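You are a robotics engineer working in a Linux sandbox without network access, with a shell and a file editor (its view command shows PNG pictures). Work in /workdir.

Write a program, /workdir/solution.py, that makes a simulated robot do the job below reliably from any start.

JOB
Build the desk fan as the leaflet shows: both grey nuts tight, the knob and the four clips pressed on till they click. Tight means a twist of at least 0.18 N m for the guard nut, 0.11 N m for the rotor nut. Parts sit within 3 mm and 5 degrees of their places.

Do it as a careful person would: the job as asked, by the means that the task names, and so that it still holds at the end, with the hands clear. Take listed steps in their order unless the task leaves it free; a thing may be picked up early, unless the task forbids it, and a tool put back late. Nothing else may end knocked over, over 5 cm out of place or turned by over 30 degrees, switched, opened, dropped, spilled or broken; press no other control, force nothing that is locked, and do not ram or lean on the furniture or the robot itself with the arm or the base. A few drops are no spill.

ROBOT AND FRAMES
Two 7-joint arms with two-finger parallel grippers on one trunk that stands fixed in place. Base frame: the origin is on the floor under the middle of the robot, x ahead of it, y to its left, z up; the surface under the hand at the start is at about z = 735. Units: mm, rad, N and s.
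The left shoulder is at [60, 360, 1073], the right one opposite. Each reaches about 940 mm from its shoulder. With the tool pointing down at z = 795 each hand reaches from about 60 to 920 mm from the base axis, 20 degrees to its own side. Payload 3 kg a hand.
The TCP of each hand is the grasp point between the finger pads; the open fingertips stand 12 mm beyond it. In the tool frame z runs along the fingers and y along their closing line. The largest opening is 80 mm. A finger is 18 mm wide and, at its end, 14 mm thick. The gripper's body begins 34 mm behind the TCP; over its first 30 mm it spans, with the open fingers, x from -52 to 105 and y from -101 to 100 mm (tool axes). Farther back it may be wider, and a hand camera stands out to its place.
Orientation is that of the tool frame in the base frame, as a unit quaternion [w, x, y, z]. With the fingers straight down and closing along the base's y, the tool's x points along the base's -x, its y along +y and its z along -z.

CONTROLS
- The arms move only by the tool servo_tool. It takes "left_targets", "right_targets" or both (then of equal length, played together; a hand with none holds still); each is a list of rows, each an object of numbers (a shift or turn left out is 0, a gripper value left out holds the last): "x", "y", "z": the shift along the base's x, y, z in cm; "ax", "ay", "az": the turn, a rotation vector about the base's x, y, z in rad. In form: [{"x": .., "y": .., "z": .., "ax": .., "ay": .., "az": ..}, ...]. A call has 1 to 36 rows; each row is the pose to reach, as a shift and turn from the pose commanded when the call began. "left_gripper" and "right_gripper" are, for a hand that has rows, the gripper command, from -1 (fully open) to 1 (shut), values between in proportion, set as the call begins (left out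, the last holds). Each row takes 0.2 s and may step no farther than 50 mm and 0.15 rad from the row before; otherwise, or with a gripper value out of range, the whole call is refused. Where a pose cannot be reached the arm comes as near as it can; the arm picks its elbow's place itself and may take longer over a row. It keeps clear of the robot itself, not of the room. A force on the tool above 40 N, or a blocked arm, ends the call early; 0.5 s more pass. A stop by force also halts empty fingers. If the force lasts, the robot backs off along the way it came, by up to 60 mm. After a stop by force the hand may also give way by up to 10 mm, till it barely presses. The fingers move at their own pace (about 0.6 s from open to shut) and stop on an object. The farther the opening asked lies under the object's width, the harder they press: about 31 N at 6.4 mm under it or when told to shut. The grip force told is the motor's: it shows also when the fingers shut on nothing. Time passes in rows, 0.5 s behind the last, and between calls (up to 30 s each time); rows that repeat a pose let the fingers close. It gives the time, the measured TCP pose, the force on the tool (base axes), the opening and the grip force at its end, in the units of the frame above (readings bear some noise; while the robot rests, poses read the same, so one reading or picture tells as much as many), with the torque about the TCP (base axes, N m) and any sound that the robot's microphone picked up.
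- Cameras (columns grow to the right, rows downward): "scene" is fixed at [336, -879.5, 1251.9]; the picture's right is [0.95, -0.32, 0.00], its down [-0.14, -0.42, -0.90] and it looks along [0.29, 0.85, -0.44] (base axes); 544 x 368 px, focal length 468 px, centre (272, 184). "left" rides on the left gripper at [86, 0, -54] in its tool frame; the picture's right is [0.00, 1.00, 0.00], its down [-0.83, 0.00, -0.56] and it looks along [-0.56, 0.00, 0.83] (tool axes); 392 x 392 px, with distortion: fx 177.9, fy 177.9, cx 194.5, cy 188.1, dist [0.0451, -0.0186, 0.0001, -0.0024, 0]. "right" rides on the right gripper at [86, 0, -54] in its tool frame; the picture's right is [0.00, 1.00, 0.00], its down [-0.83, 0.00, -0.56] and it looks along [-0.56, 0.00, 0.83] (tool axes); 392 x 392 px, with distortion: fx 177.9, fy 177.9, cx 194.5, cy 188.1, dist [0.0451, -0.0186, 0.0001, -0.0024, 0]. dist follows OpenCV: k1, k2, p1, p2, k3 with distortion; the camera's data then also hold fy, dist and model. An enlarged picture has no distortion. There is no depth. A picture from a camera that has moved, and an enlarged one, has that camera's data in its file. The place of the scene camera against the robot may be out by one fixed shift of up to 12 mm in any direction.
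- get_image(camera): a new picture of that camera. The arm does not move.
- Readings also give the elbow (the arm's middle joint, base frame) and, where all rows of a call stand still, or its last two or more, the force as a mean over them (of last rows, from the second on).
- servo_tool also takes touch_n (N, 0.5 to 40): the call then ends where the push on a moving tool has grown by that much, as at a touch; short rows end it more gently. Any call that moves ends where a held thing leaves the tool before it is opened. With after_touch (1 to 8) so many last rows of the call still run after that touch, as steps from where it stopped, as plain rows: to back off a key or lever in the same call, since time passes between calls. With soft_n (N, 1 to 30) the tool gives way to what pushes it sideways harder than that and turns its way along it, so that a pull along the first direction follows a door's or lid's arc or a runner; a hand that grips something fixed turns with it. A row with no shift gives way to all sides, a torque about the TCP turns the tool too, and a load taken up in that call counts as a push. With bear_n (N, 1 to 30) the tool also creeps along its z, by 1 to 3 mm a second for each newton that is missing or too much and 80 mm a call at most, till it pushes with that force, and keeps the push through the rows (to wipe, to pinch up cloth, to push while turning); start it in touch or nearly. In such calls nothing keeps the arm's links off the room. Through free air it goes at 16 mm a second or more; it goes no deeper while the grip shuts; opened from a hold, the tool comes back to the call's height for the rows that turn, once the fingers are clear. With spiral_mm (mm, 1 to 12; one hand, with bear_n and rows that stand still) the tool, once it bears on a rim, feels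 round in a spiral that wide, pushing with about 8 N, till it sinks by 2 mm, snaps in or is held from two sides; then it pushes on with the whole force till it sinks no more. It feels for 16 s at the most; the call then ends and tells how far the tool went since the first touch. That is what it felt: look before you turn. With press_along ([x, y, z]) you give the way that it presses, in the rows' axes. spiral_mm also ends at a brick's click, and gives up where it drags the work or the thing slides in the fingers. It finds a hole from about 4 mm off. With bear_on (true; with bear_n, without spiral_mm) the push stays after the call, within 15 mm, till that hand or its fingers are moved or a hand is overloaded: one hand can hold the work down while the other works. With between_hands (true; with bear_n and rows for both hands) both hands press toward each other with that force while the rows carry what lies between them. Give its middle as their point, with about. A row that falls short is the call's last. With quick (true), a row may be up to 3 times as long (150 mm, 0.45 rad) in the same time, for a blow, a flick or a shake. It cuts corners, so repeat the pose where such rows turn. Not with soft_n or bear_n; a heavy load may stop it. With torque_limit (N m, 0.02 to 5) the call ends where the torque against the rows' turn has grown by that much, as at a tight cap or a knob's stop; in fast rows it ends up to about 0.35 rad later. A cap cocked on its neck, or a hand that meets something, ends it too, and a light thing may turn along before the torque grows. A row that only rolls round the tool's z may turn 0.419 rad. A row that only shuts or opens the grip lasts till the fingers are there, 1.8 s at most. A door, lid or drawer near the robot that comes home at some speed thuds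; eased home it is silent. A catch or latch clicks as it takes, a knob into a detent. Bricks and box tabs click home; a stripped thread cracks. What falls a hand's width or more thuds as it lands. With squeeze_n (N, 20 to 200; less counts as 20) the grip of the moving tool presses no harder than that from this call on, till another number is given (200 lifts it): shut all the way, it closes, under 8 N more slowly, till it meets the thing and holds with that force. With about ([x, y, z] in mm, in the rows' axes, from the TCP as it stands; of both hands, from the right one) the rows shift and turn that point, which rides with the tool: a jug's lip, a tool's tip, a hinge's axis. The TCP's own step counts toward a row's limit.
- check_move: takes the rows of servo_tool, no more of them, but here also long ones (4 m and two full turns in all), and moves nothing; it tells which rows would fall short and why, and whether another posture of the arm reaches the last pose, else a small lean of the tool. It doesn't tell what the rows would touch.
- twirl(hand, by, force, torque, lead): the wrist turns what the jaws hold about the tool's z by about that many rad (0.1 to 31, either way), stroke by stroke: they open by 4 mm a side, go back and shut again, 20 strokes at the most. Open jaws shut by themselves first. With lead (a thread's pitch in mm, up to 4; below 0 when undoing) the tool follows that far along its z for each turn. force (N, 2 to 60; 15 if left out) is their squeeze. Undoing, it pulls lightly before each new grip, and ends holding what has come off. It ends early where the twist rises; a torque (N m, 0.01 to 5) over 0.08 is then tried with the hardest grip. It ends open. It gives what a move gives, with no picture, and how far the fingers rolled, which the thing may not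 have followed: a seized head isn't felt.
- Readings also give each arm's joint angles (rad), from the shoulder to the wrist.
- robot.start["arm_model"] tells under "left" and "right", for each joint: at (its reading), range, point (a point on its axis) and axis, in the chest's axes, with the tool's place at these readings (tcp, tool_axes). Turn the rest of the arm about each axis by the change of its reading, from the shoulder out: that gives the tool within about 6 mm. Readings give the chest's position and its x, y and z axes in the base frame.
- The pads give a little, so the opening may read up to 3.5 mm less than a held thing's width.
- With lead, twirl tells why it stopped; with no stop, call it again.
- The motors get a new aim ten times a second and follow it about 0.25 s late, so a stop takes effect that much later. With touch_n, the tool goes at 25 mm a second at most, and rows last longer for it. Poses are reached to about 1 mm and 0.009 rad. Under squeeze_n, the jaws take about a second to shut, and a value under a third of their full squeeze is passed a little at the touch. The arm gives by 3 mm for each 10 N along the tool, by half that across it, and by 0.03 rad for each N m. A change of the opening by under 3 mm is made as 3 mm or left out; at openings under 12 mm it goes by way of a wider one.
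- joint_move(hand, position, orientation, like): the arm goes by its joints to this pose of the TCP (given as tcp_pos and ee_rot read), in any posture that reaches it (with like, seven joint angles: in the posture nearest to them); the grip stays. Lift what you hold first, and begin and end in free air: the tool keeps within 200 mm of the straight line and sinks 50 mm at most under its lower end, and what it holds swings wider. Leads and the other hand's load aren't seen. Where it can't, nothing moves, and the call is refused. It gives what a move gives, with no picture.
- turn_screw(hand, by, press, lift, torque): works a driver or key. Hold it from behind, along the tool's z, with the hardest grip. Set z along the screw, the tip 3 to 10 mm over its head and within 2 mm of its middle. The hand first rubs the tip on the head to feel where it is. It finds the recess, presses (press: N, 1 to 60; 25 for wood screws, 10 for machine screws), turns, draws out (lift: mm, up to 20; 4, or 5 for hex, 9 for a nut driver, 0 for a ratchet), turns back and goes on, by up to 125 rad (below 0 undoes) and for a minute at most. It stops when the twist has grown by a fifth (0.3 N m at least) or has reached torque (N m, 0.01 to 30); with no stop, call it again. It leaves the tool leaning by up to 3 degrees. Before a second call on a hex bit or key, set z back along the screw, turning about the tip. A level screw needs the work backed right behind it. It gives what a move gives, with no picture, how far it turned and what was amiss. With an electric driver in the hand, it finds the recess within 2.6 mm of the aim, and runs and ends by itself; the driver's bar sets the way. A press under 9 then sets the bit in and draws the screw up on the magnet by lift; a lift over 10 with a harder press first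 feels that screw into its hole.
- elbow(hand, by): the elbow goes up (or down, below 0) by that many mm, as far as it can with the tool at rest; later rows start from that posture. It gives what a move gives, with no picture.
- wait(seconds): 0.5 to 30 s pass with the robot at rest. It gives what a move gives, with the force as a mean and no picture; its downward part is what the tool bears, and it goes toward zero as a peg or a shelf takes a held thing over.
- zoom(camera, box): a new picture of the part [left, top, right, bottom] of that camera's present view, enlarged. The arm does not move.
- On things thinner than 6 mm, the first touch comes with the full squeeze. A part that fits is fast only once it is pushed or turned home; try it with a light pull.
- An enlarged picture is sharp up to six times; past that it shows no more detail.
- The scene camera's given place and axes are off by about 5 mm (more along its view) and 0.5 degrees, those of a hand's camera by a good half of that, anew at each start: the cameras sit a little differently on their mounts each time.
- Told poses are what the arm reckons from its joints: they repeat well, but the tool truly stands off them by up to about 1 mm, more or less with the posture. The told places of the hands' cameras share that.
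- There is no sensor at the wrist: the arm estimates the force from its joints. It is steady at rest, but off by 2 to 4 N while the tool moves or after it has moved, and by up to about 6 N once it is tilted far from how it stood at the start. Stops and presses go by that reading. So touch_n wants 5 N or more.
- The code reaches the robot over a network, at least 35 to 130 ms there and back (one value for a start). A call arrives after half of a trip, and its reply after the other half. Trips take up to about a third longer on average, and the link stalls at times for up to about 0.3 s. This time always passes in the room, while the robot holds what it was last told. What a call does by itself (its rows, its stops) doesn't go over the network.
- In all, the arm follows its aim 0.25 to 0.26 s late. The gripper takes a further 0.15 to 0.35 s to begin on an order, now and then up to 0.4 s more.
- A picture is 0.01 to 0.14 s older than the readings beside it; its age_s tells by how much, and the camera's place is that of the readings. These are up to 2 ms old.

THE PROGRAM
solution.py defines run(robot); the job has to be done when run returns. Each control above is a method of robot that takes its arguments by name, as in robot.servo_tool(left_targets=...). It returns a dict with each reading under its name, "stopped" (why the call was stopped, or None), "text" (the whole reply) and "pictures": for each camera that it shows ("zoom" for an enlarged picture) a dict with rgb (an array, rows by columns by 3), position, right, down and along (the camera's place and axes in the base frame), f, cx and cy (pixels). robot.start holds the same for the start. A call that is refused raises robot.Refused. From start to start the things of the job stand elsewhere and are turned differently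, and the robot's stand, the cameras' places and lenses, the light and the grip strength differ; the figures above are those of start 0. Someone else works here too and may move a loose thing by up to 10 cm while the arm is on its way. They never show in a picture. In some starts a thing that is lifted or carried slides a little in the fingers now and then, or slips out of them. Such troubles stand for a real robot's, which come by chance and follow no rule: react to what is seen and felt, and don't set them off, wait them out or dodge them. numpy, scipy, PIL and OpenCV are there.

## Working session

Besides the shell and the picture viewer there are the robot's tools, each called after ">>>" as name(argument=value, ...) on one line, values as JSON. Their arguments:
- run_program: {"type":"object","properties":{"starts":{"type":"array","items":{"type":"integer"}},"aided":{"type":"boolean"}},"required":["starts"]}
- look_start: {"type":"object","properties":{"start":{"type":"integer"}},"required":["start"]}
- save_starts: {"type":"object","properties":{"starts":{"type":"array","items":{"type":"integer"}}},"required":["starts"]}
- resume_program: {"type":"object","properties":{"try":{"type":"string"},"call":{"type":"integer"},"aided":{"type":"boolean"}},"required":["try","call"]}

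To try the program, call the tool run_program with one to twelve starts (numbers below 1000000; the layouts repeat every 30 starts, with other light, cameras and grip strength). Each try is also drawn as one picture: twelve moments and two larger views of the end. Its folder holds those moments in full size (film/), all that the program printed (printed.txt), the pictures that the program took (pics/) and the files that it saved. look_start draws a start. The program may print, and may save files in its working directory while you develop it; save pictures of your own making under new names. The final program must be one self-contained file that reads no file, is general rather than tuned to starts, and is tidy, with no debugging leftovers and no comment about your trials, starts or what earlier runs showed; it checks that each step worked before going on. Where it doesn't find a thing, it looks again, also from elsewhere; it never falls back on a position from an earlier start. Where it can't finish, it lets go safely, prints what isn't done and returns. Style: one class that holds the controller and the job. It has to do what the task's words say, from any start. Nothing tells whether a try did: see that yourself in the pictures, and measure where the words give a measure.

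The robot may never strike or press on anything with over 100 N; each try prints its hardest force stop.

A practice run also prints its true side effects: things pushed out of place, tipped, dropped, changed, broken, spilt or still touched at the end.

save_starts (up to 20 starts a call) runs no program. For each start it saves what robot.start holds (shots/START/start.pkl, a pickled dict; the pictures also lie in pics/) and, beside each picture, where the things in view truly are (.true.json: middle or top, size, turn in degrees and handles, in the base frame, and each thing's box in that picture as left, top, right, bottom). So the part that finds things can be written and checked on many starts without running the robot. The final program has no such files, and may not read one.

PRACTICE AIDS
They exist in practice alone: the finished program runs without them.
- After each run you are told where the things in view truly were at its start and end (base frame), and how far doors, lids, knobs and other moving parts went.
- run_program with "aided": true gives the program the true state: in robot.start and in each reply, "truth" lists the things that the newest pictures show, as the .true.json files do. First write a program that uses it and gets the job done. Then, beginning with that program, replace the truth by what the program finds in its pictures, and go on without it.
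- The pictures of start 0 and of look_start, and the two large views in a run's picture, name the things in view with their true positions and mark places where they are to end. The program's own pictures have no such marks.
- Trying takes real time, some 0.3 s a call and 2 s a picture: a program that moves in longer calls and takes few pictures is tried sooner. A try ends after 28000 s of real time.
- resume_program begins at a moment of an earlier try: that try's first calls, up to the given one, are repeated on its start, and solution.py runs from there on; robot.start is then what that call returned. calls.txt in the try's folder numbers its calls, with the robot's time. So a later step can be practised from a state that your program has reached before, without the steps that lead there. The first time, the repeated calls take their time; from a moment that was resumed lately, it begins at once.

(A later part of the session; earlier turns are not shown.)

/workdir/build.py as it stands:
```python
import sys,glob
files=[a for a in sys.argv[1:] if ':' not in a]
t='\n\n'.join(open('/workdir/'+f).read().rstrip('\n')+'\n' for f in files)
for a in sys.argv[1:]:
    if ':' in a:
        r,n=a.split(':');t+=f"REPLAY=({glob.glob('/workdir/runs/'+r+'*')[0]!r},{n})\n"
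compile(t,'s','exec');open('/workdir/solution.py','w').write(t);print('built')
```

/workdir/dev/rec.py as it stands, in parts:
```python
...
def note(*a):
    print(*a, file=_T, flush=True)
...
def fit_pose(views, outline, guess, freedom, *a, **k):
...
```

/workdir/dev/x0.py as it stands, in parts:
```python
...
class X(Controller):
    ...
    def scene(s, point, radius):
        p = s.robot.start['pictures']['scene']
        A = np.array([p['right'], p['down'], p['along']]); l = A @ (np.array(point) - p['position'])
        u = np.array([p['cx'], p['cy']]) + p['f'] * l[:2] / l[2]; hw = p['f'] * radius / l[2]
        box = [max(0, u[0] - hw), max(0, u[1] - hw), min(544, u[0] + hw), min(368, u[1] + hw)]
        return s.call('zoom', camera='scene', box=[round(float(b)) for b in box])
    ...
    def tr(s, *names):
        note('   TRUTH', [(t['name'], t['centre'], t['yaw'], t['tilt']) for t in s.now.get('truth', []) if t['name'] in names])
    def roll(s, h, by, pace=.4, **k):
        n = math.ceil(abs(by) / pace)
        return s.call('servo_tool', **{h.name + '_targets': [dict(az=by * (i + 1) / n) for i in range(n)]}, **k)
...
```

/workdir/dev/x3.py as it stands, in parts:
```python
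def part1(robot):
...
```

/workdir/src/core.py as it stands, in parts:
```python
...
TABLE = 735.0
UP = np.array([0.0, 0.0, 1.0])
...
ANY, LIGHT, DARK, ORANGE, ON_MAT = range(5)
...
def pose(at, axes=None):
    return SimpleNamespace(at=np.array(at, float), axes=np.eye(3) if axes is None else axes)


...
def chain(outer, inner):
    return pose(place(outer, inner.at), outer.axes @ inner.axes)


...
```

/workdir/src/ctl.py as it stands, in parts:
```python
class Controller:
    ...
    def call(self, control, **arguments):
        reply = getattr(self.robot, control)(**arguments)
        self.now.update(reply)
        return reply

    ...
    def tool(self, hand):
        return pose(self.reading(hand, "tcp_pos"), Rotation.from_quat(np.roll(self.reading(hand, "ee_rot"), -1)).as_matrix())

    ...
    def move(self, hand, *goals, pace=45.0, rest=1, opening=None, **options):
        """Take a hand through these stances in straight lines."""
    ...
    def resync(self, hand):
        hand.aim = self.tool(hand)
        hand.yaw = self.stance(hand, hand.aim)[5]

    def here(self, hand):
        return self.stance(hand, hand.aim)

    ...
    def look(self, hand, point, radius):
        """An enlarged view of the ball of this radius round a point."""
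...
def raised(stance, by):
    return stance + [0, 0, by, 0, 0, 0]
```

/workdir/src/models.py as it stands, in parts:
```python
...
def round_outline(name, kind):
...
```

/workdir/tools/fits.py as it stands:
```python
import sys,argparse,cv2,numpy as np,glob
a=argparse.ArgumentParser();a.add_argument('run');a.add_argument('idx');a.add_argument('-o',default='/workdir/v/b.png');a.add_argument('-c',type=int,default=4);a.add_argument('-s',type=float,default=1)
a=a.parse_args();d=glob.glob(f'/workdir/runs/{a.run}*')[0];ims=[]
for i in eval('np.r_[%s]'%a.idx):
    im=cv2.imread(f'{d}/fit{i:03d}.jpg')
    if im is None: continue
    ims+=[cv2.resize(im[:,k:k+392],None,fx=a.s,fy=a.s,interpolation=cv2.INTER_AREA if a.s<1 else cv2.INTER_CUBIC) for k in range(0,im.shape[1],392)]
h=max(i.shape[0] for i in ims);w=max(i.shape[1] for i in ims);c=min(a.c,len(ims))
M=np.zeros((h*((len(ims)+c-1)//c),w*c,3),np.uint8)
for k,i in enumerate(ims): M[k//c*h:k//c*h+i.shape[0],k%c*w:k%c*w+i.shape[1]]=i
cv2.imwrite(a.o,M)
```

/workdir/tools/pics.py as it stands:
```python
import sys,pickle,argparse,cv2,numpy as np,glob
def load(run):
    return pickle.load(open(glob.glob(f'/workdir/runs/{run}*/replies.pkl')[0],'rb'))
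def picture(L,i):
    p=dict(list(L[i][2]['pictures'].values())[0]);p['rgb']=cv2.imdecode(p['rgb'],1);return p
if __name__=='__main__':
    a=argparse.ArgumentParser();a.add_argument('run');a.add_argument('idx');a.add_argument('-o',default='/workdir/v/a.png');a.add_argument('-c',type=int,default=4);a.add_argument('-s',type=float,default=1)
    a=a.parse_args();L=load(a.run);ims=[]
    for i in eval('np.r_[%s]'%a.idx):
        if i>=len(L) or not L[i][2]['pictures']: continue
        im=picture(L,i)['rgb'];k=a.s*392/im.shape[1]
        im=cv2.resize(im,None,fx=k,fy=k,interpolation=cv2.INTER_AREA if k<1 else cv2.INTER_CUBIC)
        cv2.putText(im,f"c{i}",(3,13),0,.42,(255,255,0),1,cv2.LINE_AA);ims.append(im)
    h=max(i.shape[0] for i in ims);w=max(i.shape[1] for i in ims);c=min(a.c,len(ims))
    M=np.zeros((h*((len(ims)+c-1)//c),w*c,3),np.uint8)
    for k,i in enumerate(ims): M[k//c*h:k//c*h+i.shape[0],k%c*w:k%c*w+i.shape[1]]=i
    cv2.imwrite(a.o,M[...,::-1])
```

>>> resume_program(try="015_start0", call=104, aided=true)

```text
start 0: the program ran to its end; ended at 145 s after 23 calls; force stops 0; side effects: fan nut is still touched; picture: runs/017_start0/film.png
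truly, at the start (base frame, mm): fan stand middle [539.0, -105.0, 826.0], turned -73.0 degrees; bowl guard middle [483.0, 82.0, 760.0], turned 89.0 degrees; shaft spacer middle [699.0, -83.0, 739.0], turned -29.0 degrees; fan rotor middle [729.0, 125.0, 746.0], turned -78.0 degrees; domed guard middle [505.0, -319.0, 758.0], turned 63.0 degrees; speed knob middle [764.0, -32.0, 743.0], turned 39.0 degrees; guard nut middle [688.0, -374.0, 741.0], turned 177.0 degrees; rotor nut middle [752.0, -335.0, 743.0], turned 126.0 degrees; guard clip middle [784.0, -221.0, 744.0], turned -161.0 degrees; guard clip middle [760.0, -106.0, 744.0], turned -167.0 degrees; guard clip middle [659.0, -147.0, 744.0], turned 16.0 degrees; guard clip middle [721.0, -448.0, 744.0], turned -110.0 degrees; suitcase wheel middle [550.0, -499.0, 741.0], turned -90.0 degrees; suitcase wheel middle [636.0, -499.0, 741.0], turned -90.0 degrees; suitcase wheel middle [550.0, -585.0, 741.0], turned -90.0 degrees; suitcase wheel middle [636.0, -585.0, 741.0], turned -90.0 degrees
truly, at the end (base frame, mm): fan stand middle [539.0, -105.0, 826.0], turned -73.0 degrees; bowl guard middle [563.0, -97.0, 885.0], turned 107.0 degrees; shaft spacer middle [699.0, -83.0, 739.0], turned -29.0 degrees; fan rotor middle [729.0, 125.0, 746.0], turned -78.0 degrees; domed guard middle [505.0, -319.0, 758.0], turned 63.0 degrees; speed knob middle [764.0, -32.0, 743.0], turned 39.0 degrees; guard nut middle [563.0, -97.0, 876.0], turned -137.0 degrees; rotor nut middle [752.0, -335.0, 743.0], turned 126.0 degrees; guard clip middle [784.0, -221.0, 744.0], turned -161.0 degrees; guard clip middle [760.0, -106.0, 744.0], turned -167.0 degrees; guard clip middle [659.0, -147.0, 744.0], turned 16.0 degrees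; guard clip middle [721.0, -448.0, 744.0], turned -110.0 degrees; folded teal t-shirt middle [508.0, 470.0, 766.0], turned -89.0 degrees; folded grey t-shirt middle [500.0, 462.0, 745.0], turned -91.0 degrees; brush tray middle [307.0, 465.0, 744.0], turned -90.0 degrees; desk fan leaflet middle [934.0, -165.0, 868.0], turned -90.0 degrees
```

```bash
cd /workdir && sed -n '/replay ends/,$p' runs/017*/trace.txt | grep -E "j7|TRUTH|bear_n|torque|Error" | cut -c1-230
```

```text
   TRUTH [('guard nut', [563.0, -98.0, 877.0], -166.0, 0)]
   TRUTH [('fan stand', [539.0, -105.0, 826.0], -73.0, 0), ('guard nut', [563.0, -98.0, 877.0], -166.0, 0)]
   j7 -3.054 z 150.4 NUT 135.81
c111 t=124.1 servo_tool r n=13 {'bear_n': 4, 'torque_limit': 0.2} roll<run<run | [562.7, -97.7, 884.9] F [0.6, 1.1, 4.4] M [-0.31, -0.34, 0.07] w 49.0 31.4  | 
   TRUTH [('fan stand', [539.0, -105.0, 826.0], -73.0, 0), ('guard nut', [563.0, -98.0, 876.0], 47.0, 0)]
   j7 -0.696 z 149.9 NUT 134.94
c113 t=127.8 servo_tool r n=13 {'bear_n': 4, 'torque_limit': 0.2} roll<run<run | [562.7, -97.2, 884.5] F [1.0, 0.9, 3.2] M [-0.24, -0.32, -0.25] w 49.0 31.2  | 
   TRUTH [('fan stand', [539.0, -105.0, 826.0], -73.0, 0), ('guard nut', [563.0, -98.0, 876.0], -99.0, 0)]
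   j7 1.716 z 149.5 NUT 134.98
   TRUTH [('fan stand', [539.0, -105.0, 826.0], -73.0, 0), ('guard nut', [563.0, -98.0, 876.0], -99.0, 0)]
   j7 -2.972 z 150.1 NUT 134.81
c121 t=137.9 servo_tool r n=13 {'bear_n': 4, 'torque_limit': 0.2} roll<run<run | [562.6, -97.2, 884.9] F [-1.1, 2.4, 0.6] M [-0.31, -0.32, 0.19] w 47.7 31.6 | STOP stopped in row 3 (right hand): the torque grew by the amount asked
   TRUTH [('fan stand', [539.0, -105.0, 826.0], -73.0, 0), ('guard nut', [563.0, -97.0, 876.0], -114.0, 0)]
   j7 -2.73 z 149.9 NUT 134.65
c124 t=142.1 servo_tool r n=10 {'torque_limit': 0.2} roll<run<run | [562.6, -97.1, 884.9] F [-1.6, 0.8, 2.2] M [0.01, -0.28, 0.11] w 47.7 31.0  | 
   TRUTH [('fan stand', [539.0, -105.0, 826.0], -73.0, 0), ('guard nut', [563.0, -97.0, 876.0], -126.0, 0)]
   j7 -2.545 z 149.9 NUT 134.78
c126 t=144.7 servo_tool r n=10 {'torque_limit': 0.2} roll<run<run | [562.5, -97.1, 884.9] F [-2.5, 0.7, 0.3] M [-0.07, -0.38, 0.11] w 47.7 31.2  | 
   TRUTH [('fan stand', [539.0, -105.0, 826.0], -73.0, 0), ('guard nut', [563.0, -97.0, 876.0], -137.0, 0)]
   j7 -2.365 z 149.9 NUT 134.72
```

```bash
cd /workdir && cat > dev/x4.py <<'EOF'
def run(robot):
    s, R, L, st, held = part1(robot)
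    nut = [chain(s.tool(R), held)]
    def state():
        v = s.look(R, nut[0].at + UP * 6, 36); s.tr('guard nut', 'fan stand')
        nut[0] = fit_pose([v], round_outline('guard nut', ANY), pose([*st.at[:2], nut[0].at[2]]), [.1, .1, 3, 0, 0, 0], (3, 2, 1.2, .8, .5))
        note('   j7', s.now['right_joint angles'][6], 'z', round(s.now['right_tcp_pos'][2] - TABLE, 1), 'NUT', round(nut[0].at[2] - TABLE, 2))
    for way in (-1, -1, -1, 1, 1):
        s.resync(R)
        s.move(R, opening=62, rest=3)
        back = s.now['right_joint angles'][6] - (-3.3 if way < 0 else 1.7)
        if abs(back) > .3: s.roll(R, back / 2); s.roll(R, back / 2); s.resync(R)
        g = s.here(R); g[:2] = st.at[:2]; g[2] = max(TABLE + 148.8, nut[0].at[2] + 16)
        s.move(R, g, rest=2)
        s.move(R, opening=0, rest=4)
        for j in range(2):
            r = s.roll(R, way * 2.4, pace=.2, bear_n=10)
            state()
    s.scene(st.at + UP * 140, 50)
EOF
python build.py src/core.py src/models.py src/ctl.py dev/x0.py dev/x3.py dev/x4.py dev/rec.py 015:104
```

```text
built
```

>>> resume_program(try="015_start0", call=104, aided=true)

```text
start 0: the program ran to its end; ended at 181 s after 44 calls; force stops 1, the hardest at 40 N; side effects: fan nut is still touched; picture: runs/018_start0/film.png
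truly, at the start (base frame, mm): fan stand middle [539.0, -105.0, 826.0], turned -73.0 degrees; bowl guard middle [483.0, 82.0, 760.0], turned 89.0 degrees; shaft spacer middle [699.0, -83.0, 739.0], turned -29.0 degrees; fan rotor middle [729.0, 125.0, 746.0], turned -78.0 degrees; domed guard middle [505.0, -319.0, 758.0], turned 63.0 degrees; speed knob middle [764.0, -32.0, 743.0], turned 39.0 degrees; guard nut middle [688.0, -374.0, 741.0], turned 177.0 degrees; rotor nut middle [752.0, -335.0, 743.0], turned 126.0 degrees; guard clip middle [784.0, -221.0, 744.0], turned -161.0 degrees; guard clip middle [760.0, -106.0, 744.0], turned -167.0 degrees; guard clip middle [659.0, -147.0, 744.0], turned 16.0 degrees; guard clip middle [721.0, -448.0, 744.0], turned -110.0 degrees; suitcase wheel middle [550.0, -499.0, 741.0], turned -90.0 degrees; suitcase wheel middle [636.0, -499.0, 741.0], turned -90.0 degrees; suitcase wheel middle [550.0, -585.0, 741.0], turned -90.0 degrees; suitcase wheel middle [636.0, -585.0, 741.0], turned -90.0 degrees
truly, at the end (base frame, mm): fan stand middle [540.0, -107.0, 826.0], turned -70.0 degrees; bowl guard middle [563.0, -99.0, 885.0], turned 110.0 degrees; shaft spacer middle [699.0, -83.0, 739.0], turned -29.0 degrees; fan rotor middle [729.0, 125.0, 746.0], turned -78.0 degrees; domed guard middle [505.0, -319.0, 758.0], turned 63.0 degrees; speed knob middle [764.0, -32.0, 743.0], turned 39.0 degrees; guard nut middle [564.0, -98.0, 876.0], turned -155.0 degrees; rotor nut middle [752.0, -335.0, 743.0], turned 126.0 degrees; guard clip middle [784.0, -221.0, 744.0], turned -161.0 degrees; guard clip middle [760.0, -106.0, 744.0], turned -167.0 degrees; guard clip middle [659.0, -147.0, 744.0], turned 16.0 degrees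; guard clip middle [721.0, -448.0, 744.0], turned -110.0 degrees; folded teal t-shirt middle [508.0, 470.0, 766.0], turned -89.0 degrees; folded grey t-shirt middle [500.0, 462.0, 745.0], turned -91.0 degrees; brush tray middle [307.0, 465.0, 744.0], turned -90.0 degrees; desk fan leaflet middle [934.0, -165.0, 868.0], turned -90.0 degrees
```

```bash
cd /workdir && sed -n '/replay ends/,$p' runs/018*/trace.txt | grep -E "j7|TRUTH|bear_n|torque|Error" | cut -c1-200
```

```text
   TRUTH [('guard nut', [563.0, -98.0, 877.0], -166.0, 0)]
c110 t=123.1 servo_tool r n=12 {'bear_n': 10} roll<run<run | [562.7, -97.6, 886.2] F [-5.0, -1.9, 12.6] M [0.14, -0.11, 0.01] w 49.0 30.7  | 
   TRUTH [('fan stand', [539.0, -105.0, 826.0], -73.0, 0), ('guard nut', [563.0, -97.0, 876.0], 56.0, 0)]
   j7 -0.838 z 151.2 NUT 135.1
c112 t=126.1 servo_tool r n=12 {'bear_n': 10} roll<run<run | [562.7, -97.3, 885.7] F [-4.4, -0.5, 10.1] M [-0.16, -0.31, 0.02] w 49.0 31.3  | 
   TRUTH [('fan stand', [539.0, -105.0, 826.0], -73.0, 0), ('guard nut', [563.0, -97.0, 876.0], -81.0, 0)]
   j7 1.428 z 150.7 NUT 135.02
c119 t=138.1 servo_tool r n=12 {'bear_n': 10} roll<run<run | [562.8, -97.3, 884.5] F [-3.4, 2.5, 9.7] M [-0.29, -0.22, 0.09] w 49.0 30.8  | 
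   TRUTH [('fan stand', [539.0, -105.0, 826.0], -73.0, 0), ('guard nut', [563.0, -97.0, 875.0], 141.0, 0)]
   j7 -0.768 z 149.5 NUT 134.23
c121 t=141.2 servo_tool r n=12 {'bear_n': 10} roll<run<run | [562.9, -97.8, 883.8] F [-2.9, 0.0, 9.2] M [-0.16, -0.37, 0.12] w 49.0 30.9  | 
   TRUTH [('fan stand', [539.0, -105.0, 826.0], -73.0, 0), ('guard nut', [563.0, -97.0, 875.0], 4.0, 0)]
   j7 1.497 z 148.8 NUT 133.86
c128 t=153.2 servo_tool r n=12 {'bear_n': 10} roll<run<run | [562.6, -97.6, 882.5] F [-3.2, 0.5, 9.1] M [-0.4, -0.35, 0.15] w 49.0 31.1  | 
   TRUTH [('fan stand', [539.0, -105.0, 826.0], -73.0, 0), ('guard nut', [563.0, -97.0, 875.0], -134.0, 0)]
   j7 -0.764 z 147.5 NUT 133.52
c130 t=156.3 servo_tool r n=12 {'bear_n': 10} roll<run<run | [562.7, -97.6, 882.5] F [-5.8, -0.2, 12.9] M [-0.26, -0.28, 0.07] w 49.0 30.8  | 
   TRUTH [('fan stand', [539.0, -105.0, 826.0], -73.0, 0), ('guard nut', [563.0, -97.0, 874.0], 89.0, 0)]
   j7 1.489 z 147.5 NUT 133.1
c135 t=164.9 servo_tool r n=12 {'bear_n': 10} roll<run<run | [562.6, -97.5, 882.8] F [-5.3, 0.1, 10.3] M [-0.33, -0.27, 0.08] w 49.0 31.2  | 
   TRUTH [('fan stand', [539.0, -105.0, 826.0], -73.0, 0), ('guard nut', [563.0, -97.0, 874.0], -134.0, 0)]
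   j7 -0.763 z 147.8 NUT 133.32
c137 t=167.9 servo_tool r n=12 {'bear_n': 10} roll<run<run | [562.6, -97.3, 883.7] F [-6.1, -2.3, 10.4] M [-0.22, -0.24, 0.02] w 49.0 31.2  | 
   TRUTH [('fan stand', [539.0, -105.0, 826.0], -73.0, 0), ('guard nut', [563.0, -97.0, 875.0], 3.0, 0)]
   j7 -2.965 z 148.7 NUT 134.0
c144 t=178.5 servo_tool r n=12 {'bear_n': 10} roll<run<run | [563.5, -98.3, 885.0] F [-5.6, -3.4, 10.5] M [-0.3, -0.45, 0.1] w 47.7 31.3  | stops so far: 1, the hardest at 40 N
   TRUTH [('fan stand', [540.0, -106.0, 826.0], -72.0, 0), ('guard nut', [564.0, -98.0, 875.0], 141.0, 0)]
   j7 -2.951 z 150.0 NUT 133.72
c146 t=180.4 servo_tool r n=12 {'bear_n': 10} roll<run<run | [563.5, -98.0, 884.0] F [-0.4, -2.0, -0.2] M [-0.19, -0.48, 0.17] w 48.0 30.8  | right hand out of reach, approached as far as the arm can:
   TRUTH [('fan stand', [540.0, -106.0, 826.0], -70.0, 0), ('guard nut', [563.0, -98.0, 876.0], -155.0, 0)]
   j7 -3.662 z 149.0 NUT 135.4
```

```bash
cd /workdir && sed -n '/^c12[2-8] /p;/^c13[7-9] /p;/^c14[0-4] /p' runs/018*/trace.txt | cut -c1-420; python tools/pics.py 018 122,131,148; python tools/fits.py 018 16:22 -s .7
```

```text
c122 zoom right look<state<run
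c123 t=143.2 servo_tool r n=3 {'right_gripper': -0.55} move<run<run | [562.9, -97.8, 883.8] F [-3.0, 1.7, 2.2] M [-0.13, -0.49, 0.09] w 62.1 0.0  | 
c124 t=145.1 servo_tool r n=6  roll<run<run | [562.6, -97.7, 882.5] F [-4.9, 0.1, 9.4] M [-0.09, -0.68, 0.03] w 62.1 0.0  | 
c125 t=147.2 servo_tool r n=6  roll<run<run | [562.2, -97.5, 882.5] F [-5.4, -1.6, 10.1] M [-0.05, -0.35, 0.22] w 62.1 0.1  | 
c126 t=148.3 servo_tool r n=3  move<run<run | [562.1, -97.5, 882.5] F [-4.4, -0.6, 4.9] M [-0.06, -0.35, 0.19] w 62.1 0.1  | 
c127 t=150.1 servo_tool r n=4 {'right_gripper': 1.0} move<run<run | [562.6, -97.6, 882.5] F [-4.8, -0.7, 5.5] M [-0.11, -0.35, 0.1] w 49.0 30.9  | 
c128 t=153.2 servo_tool r n=12 {'bear_n': 10} roll<run<run | [562.6, -97.6, 882.5] F [-3.2, 0.5, 9.1] M [-0.4, -0.35, 0.15] w 49.0 31.1  | 
c137 t=167.9 servo_tool r n=12 {'bear_n': 10} roll<run<run | [562.6, -97.3, 883.7] F [-6.1, -2.3, 10.4] M [-0.22, -0.24, 0.02] w 49.0 31.2  | 
c138 zoom right look<state<run
c139 t=170.0 servo_tool r n=3 {'right_gripper': -0.55} move<run<run | [562.6, -97.4, 883.7] F [-2.6, 0.4, 0.6] M [-0.24, -0.32, 0.03] w 62.1 0.1  | 
c140 t=170.9 servo_tool r n=6  roll<run<run | [562.9, -97.9, 882.6] F [-2.9, 1.3, 1.1] M [-0.19, -0.42, -0.07] w 62.1 0.0 | STOP stopped in row 2 (right hand): the force on the tool passed its limit at 40 N (the readings are from after the stop); the commanded pose is now the measured one | stops so far: 1, the hardest at 40 N
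c141 t=172.6 servo_tool r n=6  roll<run<run | [562.6, -97.8, 882.9] F [-2.5, 0.8, 1.1] M [-0.28, -0.35, 0.22] w 62.1 0.0  | stops so far: 1, the hardest at 40 N
c142 t=173.8 servo_tool r n=3  move<run<run | [562.8, -96.7, 884.7] F [-2.3, 0.7, 1.1] M [-0.2, -0.42, 0.12] w 62.1 0.1  | stops so far: 1, the hardest at 40 N
c143 t=175.6 servo_tool r n=4 {'right_gripper': 1.0} move<run<run | [562.8, -96.8, 884.7] F [-2.3, 0.8, 1.1] M [-0.18, -0.42, 0.11] w 47.7 30.9  | stops so far: 1, the hardest at 40 N
c144 t=178.5 servo_tool r n=12 {'bear_n': 10} roll<run<run | [563.5, -98.3, 885.0] F [-5.6, -3.4, 10.5] M [-0.3, -0.45, 0.1] w 47.7 31.3  | stops so far: 1, the hardest at 40 N
```

```bash
cd /workdir
cat > dev/x4.py <<'EOF'
def part2(robot):
    s, R, L, st, held = part1(robot)
    nut = [chain(s.tool(R), held)]
    def state():
        v = s.look(R, nut[0].at + UP * 6, 36); s.tr('guard nut', 'fan stand')
        nut[0] = fit_pose([v], round_outline('guard nut', ANY), pose([*st.at[:2], nut[0].at[2]]), [.1, .1, 3, 0, 0, 0], (3, 2, 1.2, .8, .5))
        note('   j7', s.now['right_joint angles'][6], 'z', round(s.now['right_tcp_pos'][2] - TABLE, 1), 'NUT', round(nut[0].at[2] - TABLE, 2))
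    def stroke(by, wait, opening, dz=0, pace=.4, **k):
        n = math.ceil(abs(by) / pace)
        return s.call('servo_tool', right_targets=[dict(z=0.0)] * wait + [dict(az=by * (i + 1) / n, z=dz * (i + 1) / n / 10) for i in range(n)], right_gripper=1 - opening / 40, **k)
    for k in range(9):
        back = s.now['right_joint angles'][6] + 3.3
        stroke(back, 3, 62)
        s.resync(R)
        g = s.here(R); g[:2] = st.at[:2]; g[2] = max(TABLE + 149.3, nut[0].at[2] + 16)
        s.move(R, g, rest=1)
        state()
        if nut[0].at[2] - TABLE < 129.9: break
        stroke(-5.1, 6, 0, -.5)
    return s, R, L, st, state, stroke
def run(robot):
    s, R, L, st, state, stroke = part2(robot)
    s.move(R, opening=0, rest=4)
    for k in range(10):
        stroke(-.5, 0, 0, pace=.1); state()
EOF
python build.py src/core.py src/models.py src/ctl.py dev/x0.py dev/x3.py dev/x4.py dev/rec.py 015:104
```

```text
built
```

>>> resume_program(try="015_start0", call=104, aided=true)

```text
start 0: the program ran to its end; ended at 198 s after 48 calls; force stops 0; side effects: fan nut is still touched; picture: runs/019_start0/film.png
truly, at the start (base frame, mm): fan stand middle [539.0, -105.0, 826.0], turned -73.0 degrees; bowl guard middle [483.0, 82.0, 760.0], turned 89.0 degrees; shaft spacer middle [699.0, -83.0, 739.0], turned -29.0 degrees; fan rotor middle [729.0, 125.0, 746.0], turned -78.0 degrees; domed guard middle [505.0, -319.0, 758.0], turned 63.0 degrees; speed knob middle [764.0, -32.0, 743.0], turned 39.0 degrees; guard nut middle [688.0, -374.0, 741.0], turned 177.0 degrees; rotor nut middle [752.0, -335.0, 743.0], turned 126.0 degrees; guard clip middle [784.0, -221.0, 744.0], turned -161.0 degrees; guard clip middle [760.0, -106.0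, 744.0], turned -167.0 degrees; guard clip middle [659.0, -147.0, 744.0], turned 16.0 degrees; guard clip middle [721.0, -448.0, 744.0], turned -110.0 degrees; suitcase wheel middle [550.0, -499.0, 741.0], turned -90.0 degrees; suitcase wheel middle [636.0, -499.0, 741.0], turned -90.0 degrees; suitcase wheel middle [550.0, -585.0, 741.0], turned -90.0 degrees; suitcase wheel middle [636.0, -585.0, 741.0], turned -90.0 degrees
truly, at the end (base frame, mm): fan stand middle [539.0, -105.0, 826.0], turned -74.0 degrees; bowl guard middle [563.0, -98.0, 885.0], turned 106.0 degrees; shaft spacer middle [699.0, -83.0, 739.0], turned -29.0 degrees; fan rotor middle [729.0, 125.0, 746.0], turned -78.0 degrees; domed guard middle [505.0, -319.0, 758.0], turned 63.0 degrees; speed knob middle [764.0, -32.0, 743.0], turned 39.0 degrees; guard nut middle [563.0, -98.0, 870.0], turned -48.0 degrees; rotor nut middle [752.0, -335.0, 743.0], turned 126.0 degrees; guard clip middle [784.0, -221.0, 744.0], turned -161.0 degrees; guard clip middle [760.0, -106.0, 744.0], turned -167.0 degrees; guard clip middle [659.0, -147.0, 744.0], turned 16.0 degrees; guard clip middle [721.0, -448.0, 744.0], turned -110.0 degrees; folded teal t-shirt middle [508.0, 470.0, 766.0], turned -89.0 degrees; folded grey t-shirt middle [500.0, 462.0, 745.0], turned -91.0 degrees; brush tray middle [307.0, 465.0, 744.0], turned -90.0 degrees; desk fan leaflet middle [934.0, -165.0, 868.0], turned -90.0 degrees
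```

```bash
cd /workdir && sed -n '/replay ends/,$p' runs/019*/trace.txt | grep -E "j7|TRUTH|stroke|Error" | sed 's/stroke<.*module>//; s/stroke<part2<run//; s/servo_tool//' | cut -c1-200
```

```text
   TRUTH [('guard nut', [563.0, -98.0, 877.0], -166.0, 0)]
c105 t=116.0  r n=12 {'right_gripper': -0.55}  | [562.4, -96.8, 887.8] F [-1.8, 1.2, -0.1] M [-0.19, -0.29, 0.22] w 61.8 0.0  | 
   TRUTH [('fan stand', [539.0, -105.0, 826.0], -73.0, 0), ('guard nut', [563.0, -98.0, 877.0], -166.0, 0)]
   j7 -3.056 z 151.9 NUT 135.77
c108 t=122.0  r n=19 {'right_gripper': 1.0}  | [562.8, -97.5, 886.2] F [-2.2, 0.0, 2.1] M [0.01, -0.45, 0.03] w 49.0 30.8  | 
c109 t=126.6  r n=16 {'right_gripper': -0.55}  | [562.9, -97.8, 886.1] F [-2.6, -0.5, -0.7] M [-0.01, -0.32, -0.04] w 62.1 0.0  | 
   TRUTH [('fan stand', [539.0, -105.0, 826.0], -73.0, 0), ('guard nut', [563.0, -97.0, 876.0], -99.0, 0)]
   j7 -2.974 z 152.1 NUT 134.99
c112 t=133.1  r n=19 {'right_gripper': 1.0}  | [562.6, -97.3, 886.1] F [-2.8, 0.0, 1.2] M [0.18, -0.46, -0.02] w 47.7 30.1  | 
c113 t=137.3  r n=16 {'right_gripper': -0.55}  | [563.0, -96.9, 887.3] F [-1.5, -0.1, 0.0] M [-0.09, -0.27, 0.0] w 61.4 0.1  | 
   TRUTH [('fan stand', [539.0, -105.0, 826.0], -73.0, 0), ('guard nut', [563.0, -98.0, 875.0], -31.0, 0)]
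   j7 -2.972 z 150.7 NUT 134.05
c116 t=143.9  r n=19 {'right_gripper': 1.0}  | [562.6, -98.3, 884.8] F [-3.9, -1.5, 1.7] M [-0.08, -0.36, 0.13] w 48.6 31.4  | 
c117 t=148.1  r n=16 {'right_gripper': -0.55}  | [562.2, -97.5, 884.6] F [-2.7, 1.8, 3.3] M [-0.33, -0.4, -0.14] w 61.8 0.1  | 
   TRUTH [('fan stand', [538.0, -105.0, 826.0], -73.0, 0), ('guard nut', [562.0, -97.0, 874.0], 36.0, 0)]
   j7 -2.965 z 149.6 NUT 132.87
c120 t=153.9  r n=19 {'right_gripper': 1.0}  | [562.9, -97.2, 884.8] F [-3.1, 0.3, 0.4] M [-0.14, -0.55, 0.17] w 49.0 30.8  | 
c121 t=158.0  r n=16 {'right_gripper': -0.55}  | [562.6, -97.5, 885.0] F [-1.2, 1.6, 1.7] M [-0.25, -0.37, 0.18] w 61.8 0.0  | 
   TRUTH [('fan stand', [539.0, -104.0, 826.0], -74.0, 0), ('guard nut', [563.0, -97.0, 873.0], 104.0, 0)]
   j7 -2.962 z 148.8 NUT 131.71
c124 t=163.8  r n=19 {'right_gripper': 1.0}  | [563.1, -97.5, 882.9] F [-3.3, 1.2, 2.4] M [-0.08, -0.45, -0.04] w 48.3 30.6  | 
c125 t=167.8  r n=16 {'right_gripper': -0.55}  | [562.6, -97.2, 883.0] F [-2.0, 1.0, 0.2] M [-0.25, -0.32, 0.06] w 62.4 0.1  | 
   TRUTH [('fan stand', [539.0, -104.0, 826.0], -74.0, 0), ('guard nut', [563.0, -97.0, 872.0], 172.0, 0)]
   j7 -2.972 z 149.9 NUT 130.7
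c128 t=173.6  r n=19 {'right_gripper': 1.0}  | [563.4, -97.4, 884.0] F [-3.3, 2.3, 2.6] M [-0.1, -0.59, 0.08] w 47.4 30.5  | 
c129 t=177.8  r n=16 {'right_gripper': -0.55}  | [563.1, -97.0, 884.5] F [-2.3, 0.7, 1.4] M [-0.14, -0.46, 0.21] w 61.4 0.1  | 
   TRUTH [('fan stand', [539.0, -104.0, 826.0], -74.0, 0), ('guard nut', [563.0, -97.0, 871.0], -121.0, 0)]
   j7 -2.964 z 149.3 NUT 129.73
c133 t=182.2  r n=5 {'right_gripper': 1.0} stroke<run<run | [563.2, -97.3, 884.3] F [-1.5, 1.0, 0.6] M [0.09, -0.42, -0.06] w 48.6 30.9  | 
   TRUTH [('fan stand', [539.0, -104.0, 826.0], -74.0, 0), ('guard nut', [563.0, -97.0, 871.0], -150.0, 0)]
   j7 -2.505 z 149.3 NUT 129.58
c135 t=183.8  r n=5 {'right_gripper': 1.0} stroke<run<run | [563.2, -97.2, 884.2] F [-2.5, 1.9, 0.2] M [-0.23, -0.44, -0.03] w 48.6 30.9  | 
   TRUTH [('fan stand', [539.0, -104.0, 826.0], -74.0, 0), ('guard nut', [563.0, -97.0, 871.0], -178.0, 0)]
   j7 -2.051 z 149.2 NUT 129.44
c137 t=185.5  r n=5 {'right_gripper': 1.0} stroke<run<run | [563.2, -97.2, 884.1] F [-3.0, 1.1, 2.2] M [-0.23, -0.47, 0.03] w 48.6 31.0  | 
   TRUTH [('fan stand', [539.0, -104.0, 826.0], -74.0, 0), ('guard nut', [563.0, -97.0, 871.0], 153.0, 0)]
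   j7 -1.587 z 149.1 NUT 129.36
c139 t=187.2  r n=5 {'right_gripper': 1.0} stroke<run<run | [563.4, -97.3, 884.0] F [-2.6, 2.2, 2.4] M [-0.1, -0.59, -0.02] w 48.6 30.6  | 
   TRUTH [('fan stand', [539.0, -104.0, 826.0], -74.0, 0), ('guard nut', [563.0, -97.0, 871.0], 125.0, 0)]
   j7 -1.124 z 149.0 NUT 129.11
c141 t=188.8  r n=5 {'right_gripper': 1.0} stroke<run<run | [563.4, -97.6, 883.8] F [1.7, 1.1, 0.1] M [-0.15, -0.08, 0.08] w 48.6 31.1  | 
   TRUTH [('fan stand', [539.0, -105.0, 826.0], -74.0, 0), ('guard nut', [563.0, -98.0, 870.0], 96.0, 0)]
   j7 -0.653 z 148.8 NUT 129.57
c143 t=190.4  r n=5 {'right_gripper': 1.0} stroke<run<run | [563.5, -97.7, 883.8] F [0.4, 0.4, 1.9] M [-0.07, -0.39, 0.0] w 48.6 30.7  | 
   TRUTH [('fan stand', [539.0, -105.0, 826.0], -74.0, 0), ('guard nut', [563.0, -98.0, 870.0], 67.0, 0)]
   j7 -0.185 z 148.8 NUT 129.2
c145 t=192.2  r n=5 {'right_gripper': 1.0} stroke<run<run | [562.9, -97.1, 883.7] F [-0.1, 1.8, 2.7] M [-0.04, -0.52, 0.09] w 48.3 30.4  | 
   TRUTH [('fan stand', [539.0, -104.0, 826.0], -73.0, 0), ('guard nut', [563.0, -97.0, 870.0], 38.0, 0)]
   j7 0.291 z 148.7 NUT 128.98
c147 t=194.6  r n=5 {'right_gripper': 1.0} stroke<run<run | [563.1, -97.4, 883.6] F [-1.9, 1.6, -1.0] M [-0.17, -0.36, 0.04] w 48.3 30.8  | 
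   TRUTH [('fan stand', [539.0, -104.0, 826.0], -74.0, 0), ('guard nut', [563.0, -97.0, 870.0], 10.0, 0)]
   j7 0.766 z 148.6 NUT 129.04
c149 t=196.3  r n=5 {'right_gripper': 1.0} stroke<run<run | [563.1, -97.5, 883.5] F [-2.8, 0.7, -3.8] M [-0.04, -0.5, 0.06] w 48.3 30.8  | 
   TRUTH [('fan stand', [539.0, -104.0, 826.0], -74.0, 0), ('guard nut', [563.0, -97.0, 870.0], -19.0, 0)]
   j7 1.237 z 148.5 NUT 129.33
c151 t=197.9  r n=5 {'right_gripper': 1.0} stroke<run<run | [563.0, -97.7, 883.5] F [-2.3, 1.2, -2.5] M [-0.15, -0.25, -0.19] w 48.3 30.6  | 
   TRUTH [('fan stand', [539.0, -105.0, 826.0], -74.0, 0), ('guard nut', [563.0, -98.0, 870.0], -48.0, 0)]
   j7 1.712 z 148.5 NUT 129.14
```

```bash
cd /workdir && head -2 runs/019_start0/calls.txt; tail -2 runs/019_start0/calls.txt; cat >> dev/x4.py <<'EOF'
def part3(robot):
    s, R, L, st, state, stroke = part2(robot)
    s.move(R, opening=0, rest=4)
    for k in range(10):
        stroke(-.5, 0, 0, pace=.1); state()
    stroke(s.now['right_joint angles'][6] + 3.3, 3, 62); s.resync(R)
    g = s.here(R); g[:2] = st.at[:2]; g[2] = TABLE + 149.3
    s.move(R, g, rest=1)
    return s, R, L, st, state, stroke
def run(robot):
    s, R, L, st, state, stroke = part3(robot)
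    s.move(R, opening=0, rest=4)
    for k in range(24):
        r = stroke(-.2, 0, 0, pace=.05); state()
        if 'crack' in r['text']: break
EOF
python build.py src/core.py src/models.py src/ctl.py dev/x0.py dev/x3.py dev/x4.py dev/rec.py 019:152
```

```text
1 0.1 s zoom
2 0.2 s zoom
151 197.9 s servo_tool
152 198.0 s zoom
built
```

>>> resume_program(try="019_start0", call=152, aided=true)

```text
start 0: the program ran to its end; ended at 243 s after 51 calls; force stops 0; side effects: fan nut is still touched; picture: runs/020_start0/film.png
truly, at the start (base frame, mm): fan stand middle [539.0, -105.0, 826.0], turned -73.0 degrees; bowl guard middle [483.0, 82.0, 760.0], turned 89.0 degrees; shaft spacer middle [699.0, -83.0, 739.0], turned -29.0 degrees; fan rotor middle [729.0, 125.0, 746.0], turned -78.0 degrees; domed guard middle [505.0, -319.0, 758.0], turned 63.0 degrees; speed knob middle [764.0, -32.0, 743.0], turned 39.0 degrees; guard nut middle [688.0, -374.0, 741.0], turned 177.0 degrees; rotor nut middle [752.0, -335.0, 743.0], turned 126.0 degrees; guard clip middle [784.0, -221.0, 744.0], turned -161.0 degrees; guard clip middle [760.0, -106.0, 744.0], turned -167.0 degrees; guard clip middle [659.0, -147.0, 744.0], turned 16.0 degrees; guard clip middle [721.0, -448.0, 744.0], turned -110.0 degrees; suitcase wheel middle [550.0, -499.0, 741.0], turned -90.0 degrees; suitcase wheel middle [636.0, -499.0, 741.0], turned -90.0 degrees; suitcase wheel middle [550.0, -585.0, 741.0], turned -90.0 degrees; suitcase wheel middle [636.0, -585.0, 741.0], turned -90.0 degrees
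truly, at the end (base frame, mm): fan stand middle [576.0, -75.0, 826.0], turned 146.0 degrees; bowl guard middle [562.0, -95.0, 885.0], turned -35.0 degrees; shaft spacer middle [699.0, -83.0, 739.0], turned -29.0 degrees; fan rotor middle [729.0, 125.0, 746.0], turned -78.0 degrees; domed guard middle [505.0, -319.0, 758.0], turned 63.0 degrees; speed knob middle [764.0, -32.0, 743.0], turned 39.0 degrees; guard nut middle [562.0, -96.0, 870.0], turned 47.0 degrees; rotor nut middle [752.0, -335.0, 743.0], turned 126.0 degrees; guard clip middle [784.0, -221.0, 744.0], turned -161.0 degrees; guard clip middle [760.0, -106.0, 744.0], turned -167.0 degrees; guard clip middle [659.0, -147.0, 744.0], turned 16.0 degrees; guard clip middle [721.0, -448.0, 744.0], turned -110.0 degrees; folded teal t-shirt middle [508.0, 470.0, 766.0], turned -89.0 degrees; folded grey t-shirt middle [500.0, 462.0, 745.0], turned -91.0 degrees; brush tray middle [307.0, 465.0, 744.0], turned -90.0 degrees; desk fan leaflet middle [934.0, -165.0, 868.0], turned -90.0 degrees
```

```bash
cd /workdir && cat > tools/tw.py <<'EOF'
import sys,re,glob
t=open(glob.glob(f'/workdir/runs/{sys.argv[1]}*/trace.txt')[0]).read()
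t=t[t.find('replay ends'):];out=''
for l in t.split('\n'):
    if re.match(r'c\d+ t=',l): out+='\n'+re.sub(r"servo_tool|\S+<\S+|\{'right_gripper': [-\d.]+\}",'',l)[:260]
    elif 'TRUTH' in l: out+=' '+re.sub(r"'[a-z ]+', |\.0|TRUTH|[\[\],]",'',l).strip()
    elif 'j7' in l or 'Error' in l: out+=' '+l.strip()
print(out)
EOF
python tools/tw.py 020
```

```text
 (539 -105 826 -74 0) (563 -98 870 -48 0) j7 1.712 z 148.5 NUT 129.14
c153 t=204.1  r n=16   | [562.7, -97.6, 884.3] F [-4.4, 0.7, 1.3] M [-0.09, -0.57, 0.13] w 62.4 0.0  | 
c154 t=205.1  r n=2   | [562.8, -97.6, 884.4] F [-4.3, 0.6, 1.2] M [-0.08, -0.57, 0.14] w 62.4 0.1  | 
c155 t=206.9  r n=4   | [562.6, -98.0, 884.3] F [-6.6, -2.6, 1.9] M [-0.15, -0.62, 0.16] w 48.3 31.1  | 
c156 t=208.3  r n=4   | [562.6, -97.9, 884.3] F [-4.5, -0.9, 2.1] M [-0.22, -0.35, 0.05] w 48.3 31.3  |  (539 -105 826 -74 0) (563 -98 870 -59 0) j7 -2.793 z 149.3 NUT 128.82
c158 t=209.7  r n=4   | [562.5, -97.8, 884.2] F [-5.1, -2.3, 2.2] M [-0.12, -0.53, 0.28] w 48.3 30.6  |  (539 -105 826 -74 0) (563 -98 870 -70 0) j7 -2.611 z 149.2 NUT 128.8
c160 t=211.2  r n=4   | [562.5, -97.7, 884.2] F [-2.2, 0.0, 1.1] M [-0.04, -0.39, 0.06] w 48.3 30.5  |  (539 -105 826 -74 0) (563 -98 870 -81 0) j7 -2.433 z 149.2 NUT 128.6
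c162 t=212.6  r n=4   | [562.5, -97.6, 884.2] F [-4.3, 2.8, 0.9] M [-0.23, -0.49, 0.06] w 48.3 31.6  |  (539 -105 826 -74 0) (563 -98 870 -93 0) j7 -2.248 z 149.2 NUT 128.87
c164 t=214.1  r n=4   | [562.5, -97.5, 884.1] F [-3.8, 0.6, 2.2] M [0.11, -0.48, 0.06] w 48.3 31.1  |  (539 -105 826 -74 0) (563 -98 870 -104 0) j7 -2.066 z 149.1 NUT 128.65
c166 t=215.5  r n=4   | [562.5, -97.4, 884.1] F [-2.7, 2.7, 2.3] M [-0.31, -0.42, -0.13] w 48.3 30.6  |  (539 -105 826 -74 0) (563 -98 870 -116 0) j7 -1.874 z 149.1 NUT 128.55
c168 t=217.0  r n=4   | [562.5, -97.3, 884.0] F [-3.0, 1.7, 1.0] M [-0.25, -0.47, 0.03] w 48.3 30.9  |  (539 -105 826 -74 0) (563 -98 870 -127 0) j7 -1.688 z 149.0 NUT 128.39
c170 t=218.4  r n=4   | [562.6, -97.2, 884.0] F [-2.0, 0.7, -1.3] M [-0.13, -0.33, -0.02] w 48.3 31.2  |  (539 -105 826 -74 0) (563 -98 870 -139 0) j7 -1.501 z 149.0 NUT 128.53
c172 t=219.9  r n=4   | [562.7, -97.1, 884.0] F [-2.6, 1.5, 1.2] M [-0.23, -0.46, 0.0] w 48.3 30.8  |  (539 -105 826 -74 0) (563 -98 870 -150 0) j7 -1.316 z 149.0 NUT 128.19
c174 t=221.3  r n=4   | [563.1, -97.2, 884.1] F [-1.8, 1.5, 1.2] M [-0.14, -0.36, 0.19] w 48.3 30.8  |  (539 -105 826 -74 0) (563 -98 870 -162 0) j7 -1.127 z 149.1 NUT 128.22
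c176 t=223.6  r n=4   | [562.2, -97.5, 883.8] F [-5.5, -0.5, 0.8] M [-0.04, -0.37, 0.07] w 48.0 30.0  |  (538 -105 826 -76 0) (562 -98 870 -171 0) j7 -0.942 z 148.8 NUT 127.77
c178 t=225.0  r n=4   | [562.1, -97.5, 883.7] F [-3.1, 1.0, 0.8] M [-0.02, -0.33, 0.08] w 47.4 28.6  |  (537 -102 826 -82 0) (562 -99 870 -178 0) j7 -0.752 z 148.7 NUT 127.72
c180 t=227.2  r n=4   | [562.3, -97.0, 883.6] F [-1.9, 0.8, 0.7] M [0.07, -0.11, 0.22] w 47.4 28.2  |  (537 -97 826 -92 0) (562 -98 870 172 0) j7 -0.565 z 148.6 NUT 128.12
c182 t=228.6  r n=4   | [562.5, -97.0, 883.8] F [-3.8, 1.0, -0.4] M [-0.26, -0.48, 0.1] w 47.4 28.6  |  (538 -92 826 -104 0) (562 -98 870 160 0) j7 -0.375 z 148.8 NUT 128.33
c184 t=230.1  r n=4   | [562.4, -97.2, 883.8] F [-3.1, -0.1, -2.9] M [-0.06, -0.65, 0.05] w 47.4 28.5  |  (539 -87 826 -115 0) (562 -98 870 149 0) j7 -0.183 z 148.8 NUT 127.8
c186 t=231.6  r n=4   | [562.3, -97.1, 883.9] F [-3.3, 0.9, -0.8] M [-0.15, -0.43, 0.09] w 47.4 28.3  |  (541 -83 826 -126 0) (561 -98 870 138 0) j7 0.0 z 148.9 NUT 127.93
c188 t=233.1  r n=4   | [562.2, -97.3, 883.9] F [-3.9, 0.7, 0.1] M [-0.06, -0.26, 0.09] w 47.4 28.4  |  (544 -80 826 -137 0) (561 -98 870 126 0) j7 0.194 z 148.9 NUT 127.73
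c190 t=234.5  r n=4   | [562.6, -97.8, 883.9] F [-2.2, 2.7, 0.1] M [-0.21, -0.34, 0.13] w 47.4 28.7  |  (548 -77 826 -148 0) (561 -98 870 115 0) j7 0.38 z 148.9 NUT 127.73
c192 t=236.0  r n=4   | [562.5, -97.3, 883.9] F [-2.4, 1.2, -1.9] M [-0.23, -0.44, -0.05] w 47.4 28.2  |  (552 -74 826 -159 0) (561 -97 870 104 0) j7 0.574 z 148.9 NUT 127.87
c194 t=237.4  r n=4   | [562.2, -97.1, 883.8] F [-3.2, -0.7, 0.3] M [0.01, -0.35, 0.08] w 47.4 28.1  |  (557 -72 826 -170 0) (561 -97 870 92 0) j7 0.757 z 148.8 NUT 127.78
c196 t=238.9  r n=4   | [562.3, -97.8, 883.9] F [-4.2, -0.9, 1.2] M [-0.17, -0.22, 0.35] w 47.4 28.2  |  (562 -72 826 179 0) (561 -97 870 81 0) j7 0.948 z 148.9 NUT 128.14
c198 t=240.3  r n=4   | [562.5, -96.8, 883.7] F [-1.7, 1.9, -2.9] M [-0.34, -0.06, 0.26] w 47.4 28.1  |  (567 -72 826 168 0) (562 -96 870 70 0) j7 1.136 z 148.7 NUT 127.68
c200 t=241.8  r n=4   | [562.3, -97.3, 884.1] F [-2.6, -0.1, -1.7] M [-0.02, -0.27, 0.14] w 47.4 28.6  |  (572 -74 826 157 0) (562 -96 870 58 0) j7 1.323 z 149.1 NUT 128.26
c202 t=243.3  r n=4   | [562.3, -96.9, 883.7] F [-3.6, 1.3, -0.8] M [-0.09, -0.74, 0.0] w 47.4 28.9  |  (576 -75 826 146 0) (562 -96 870 47 0) j7 1.506 z 148.7 NUT 127.75
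```

```bash
cd /workdir && cat >> dev/x4.py <<'EOF'
def run(robot):
    s, R, L, st, state, stroke = part3(robot)
    for tq in (.2, .3):
        r = s.call('twirl', hand='right', by=3, force=20, torque=tq, lead=1.25); state()
        note(r['text'][-400:])
    s.resync(R)
    for F in (8, 16, 28):
        stroke(s.now['right_joint angles'][6] + 3.3, 3, 62); s.resync(R)
        g = s.here(R); g[:2] = st.at[:2]; g[2] = TABLE + 149.5
        s.move(R, g, rest=1); s.move(R, opening=0, rest=4)
        for k in range(10):
            r = stroke(-.1, 0, 0, pace=.025, bear_n=F); state()
        s.move(R, raised(s.here(R), F * .3), rest=1)
EOF
python build.py src/core.py src/models.py src/ctl.py dev/x0.py dev/x3.py dev/x4.py dev/rec.py 019:152
```

```text
built
```

>>> resume_program(try="019_start0", call=152, aided=true)

```text
start 0: the program ran to its end; ended at 300 s after 78 calls; force stops 0; side effects: fan nut is still touched; picture: runs/021_start0/film.png
truly, at the start (base frame, mm): fan stand middle [539.0, -105.0, 826.0], turned -73.0 degrees; bowl guard middle [483.0, 82.0, 760.0], turned 89.0 degrees; shaft spacer middle [699.0, -83.0, 739.0], turned -29.0 degrees; fan rotor middle [729.0, 125.0, 746.0], turned -78.0 degrees; domed guard middle [505.0, -319.0, 758.0], turned 63.0 degrees; speed knob middle [764.0, -32.0, 743.0], turned 39.0 degrees; guard nut middle [688.0, -374.0, 741.0], turned 177.0 degrees; rotor nut middle [752.0, -335.0, 743.0], turned 126.0 degrees; guard clip middle [784.0, -221.0, 744.0], turned -161.0 degrees; guard clip middle [760.0, -106.0, 744.0], turned -167.0 degrees; guard clip middle [659.0, -147.0, 744.0], turned 16.0 degrees; guard clip middle [721.0, -448.0, 744.0], turned -110.0 degrees; suitcase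 wheel middle [550.0, -499.0, 741.0], turned -90.0 degrees; suitcase wheel middle [636.0, -499.0, 741.0], turned -90.0 degrees; suitcase wheel middle [550.0, -585.0, 741.0], turned -90.0 degrees; suitcase wheel middle [636.0, -585.0, 741.0], turned -90.0 degrees
truly, at the end (base frame, mm): fan stand middle [532.0, -82.0, 826.0], turned -133.0 degrees; bowl guard middle [550.0, -99.0, 885.0], turned 47.0 degrees; shaft spacer middle [699.0, -83.0, 739.0], turned -29.0 degrees; fan rotor middle [729.0, 125.0, 746.0], turned -78.0 degrees; domed guard middle [505.0, -319.0, 758.0], turned 63.0 degrees; speed knob middle [764.0, -32.0, 743.0], turned 39.0 degrees; guard nut middle [550.0, -99.0, 870.0], turned 104.0 degrees; rotor nut middle [752.0, -335.0, 743.0], turned 126.0 degrees; guard clip middle [784.0, -221.0, 744.0], turned -161.0 degrees; guard clip middle [760.0, -106.0, 744.0], turned -167.0 degrees; guard clip middle [659.0, -147.0, 744.0], turned 16.0 degrees; guard clip middle [721.0, -448.0, 744.0], turned -110.0 degrees; folded teal t-shirt middle [508.0, 470.0, 766.0], turned -89.0 degrees; folded grey t-shirt middle [500.0, 462.0, 745.0], turned -91.0 degrees; brush tray middle [307.0, 465.0, 744.0], turned -90.0 degrees; desk fan leaflet middle [934.0, -165.0, 868.0], turned -90.0 degrees
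```

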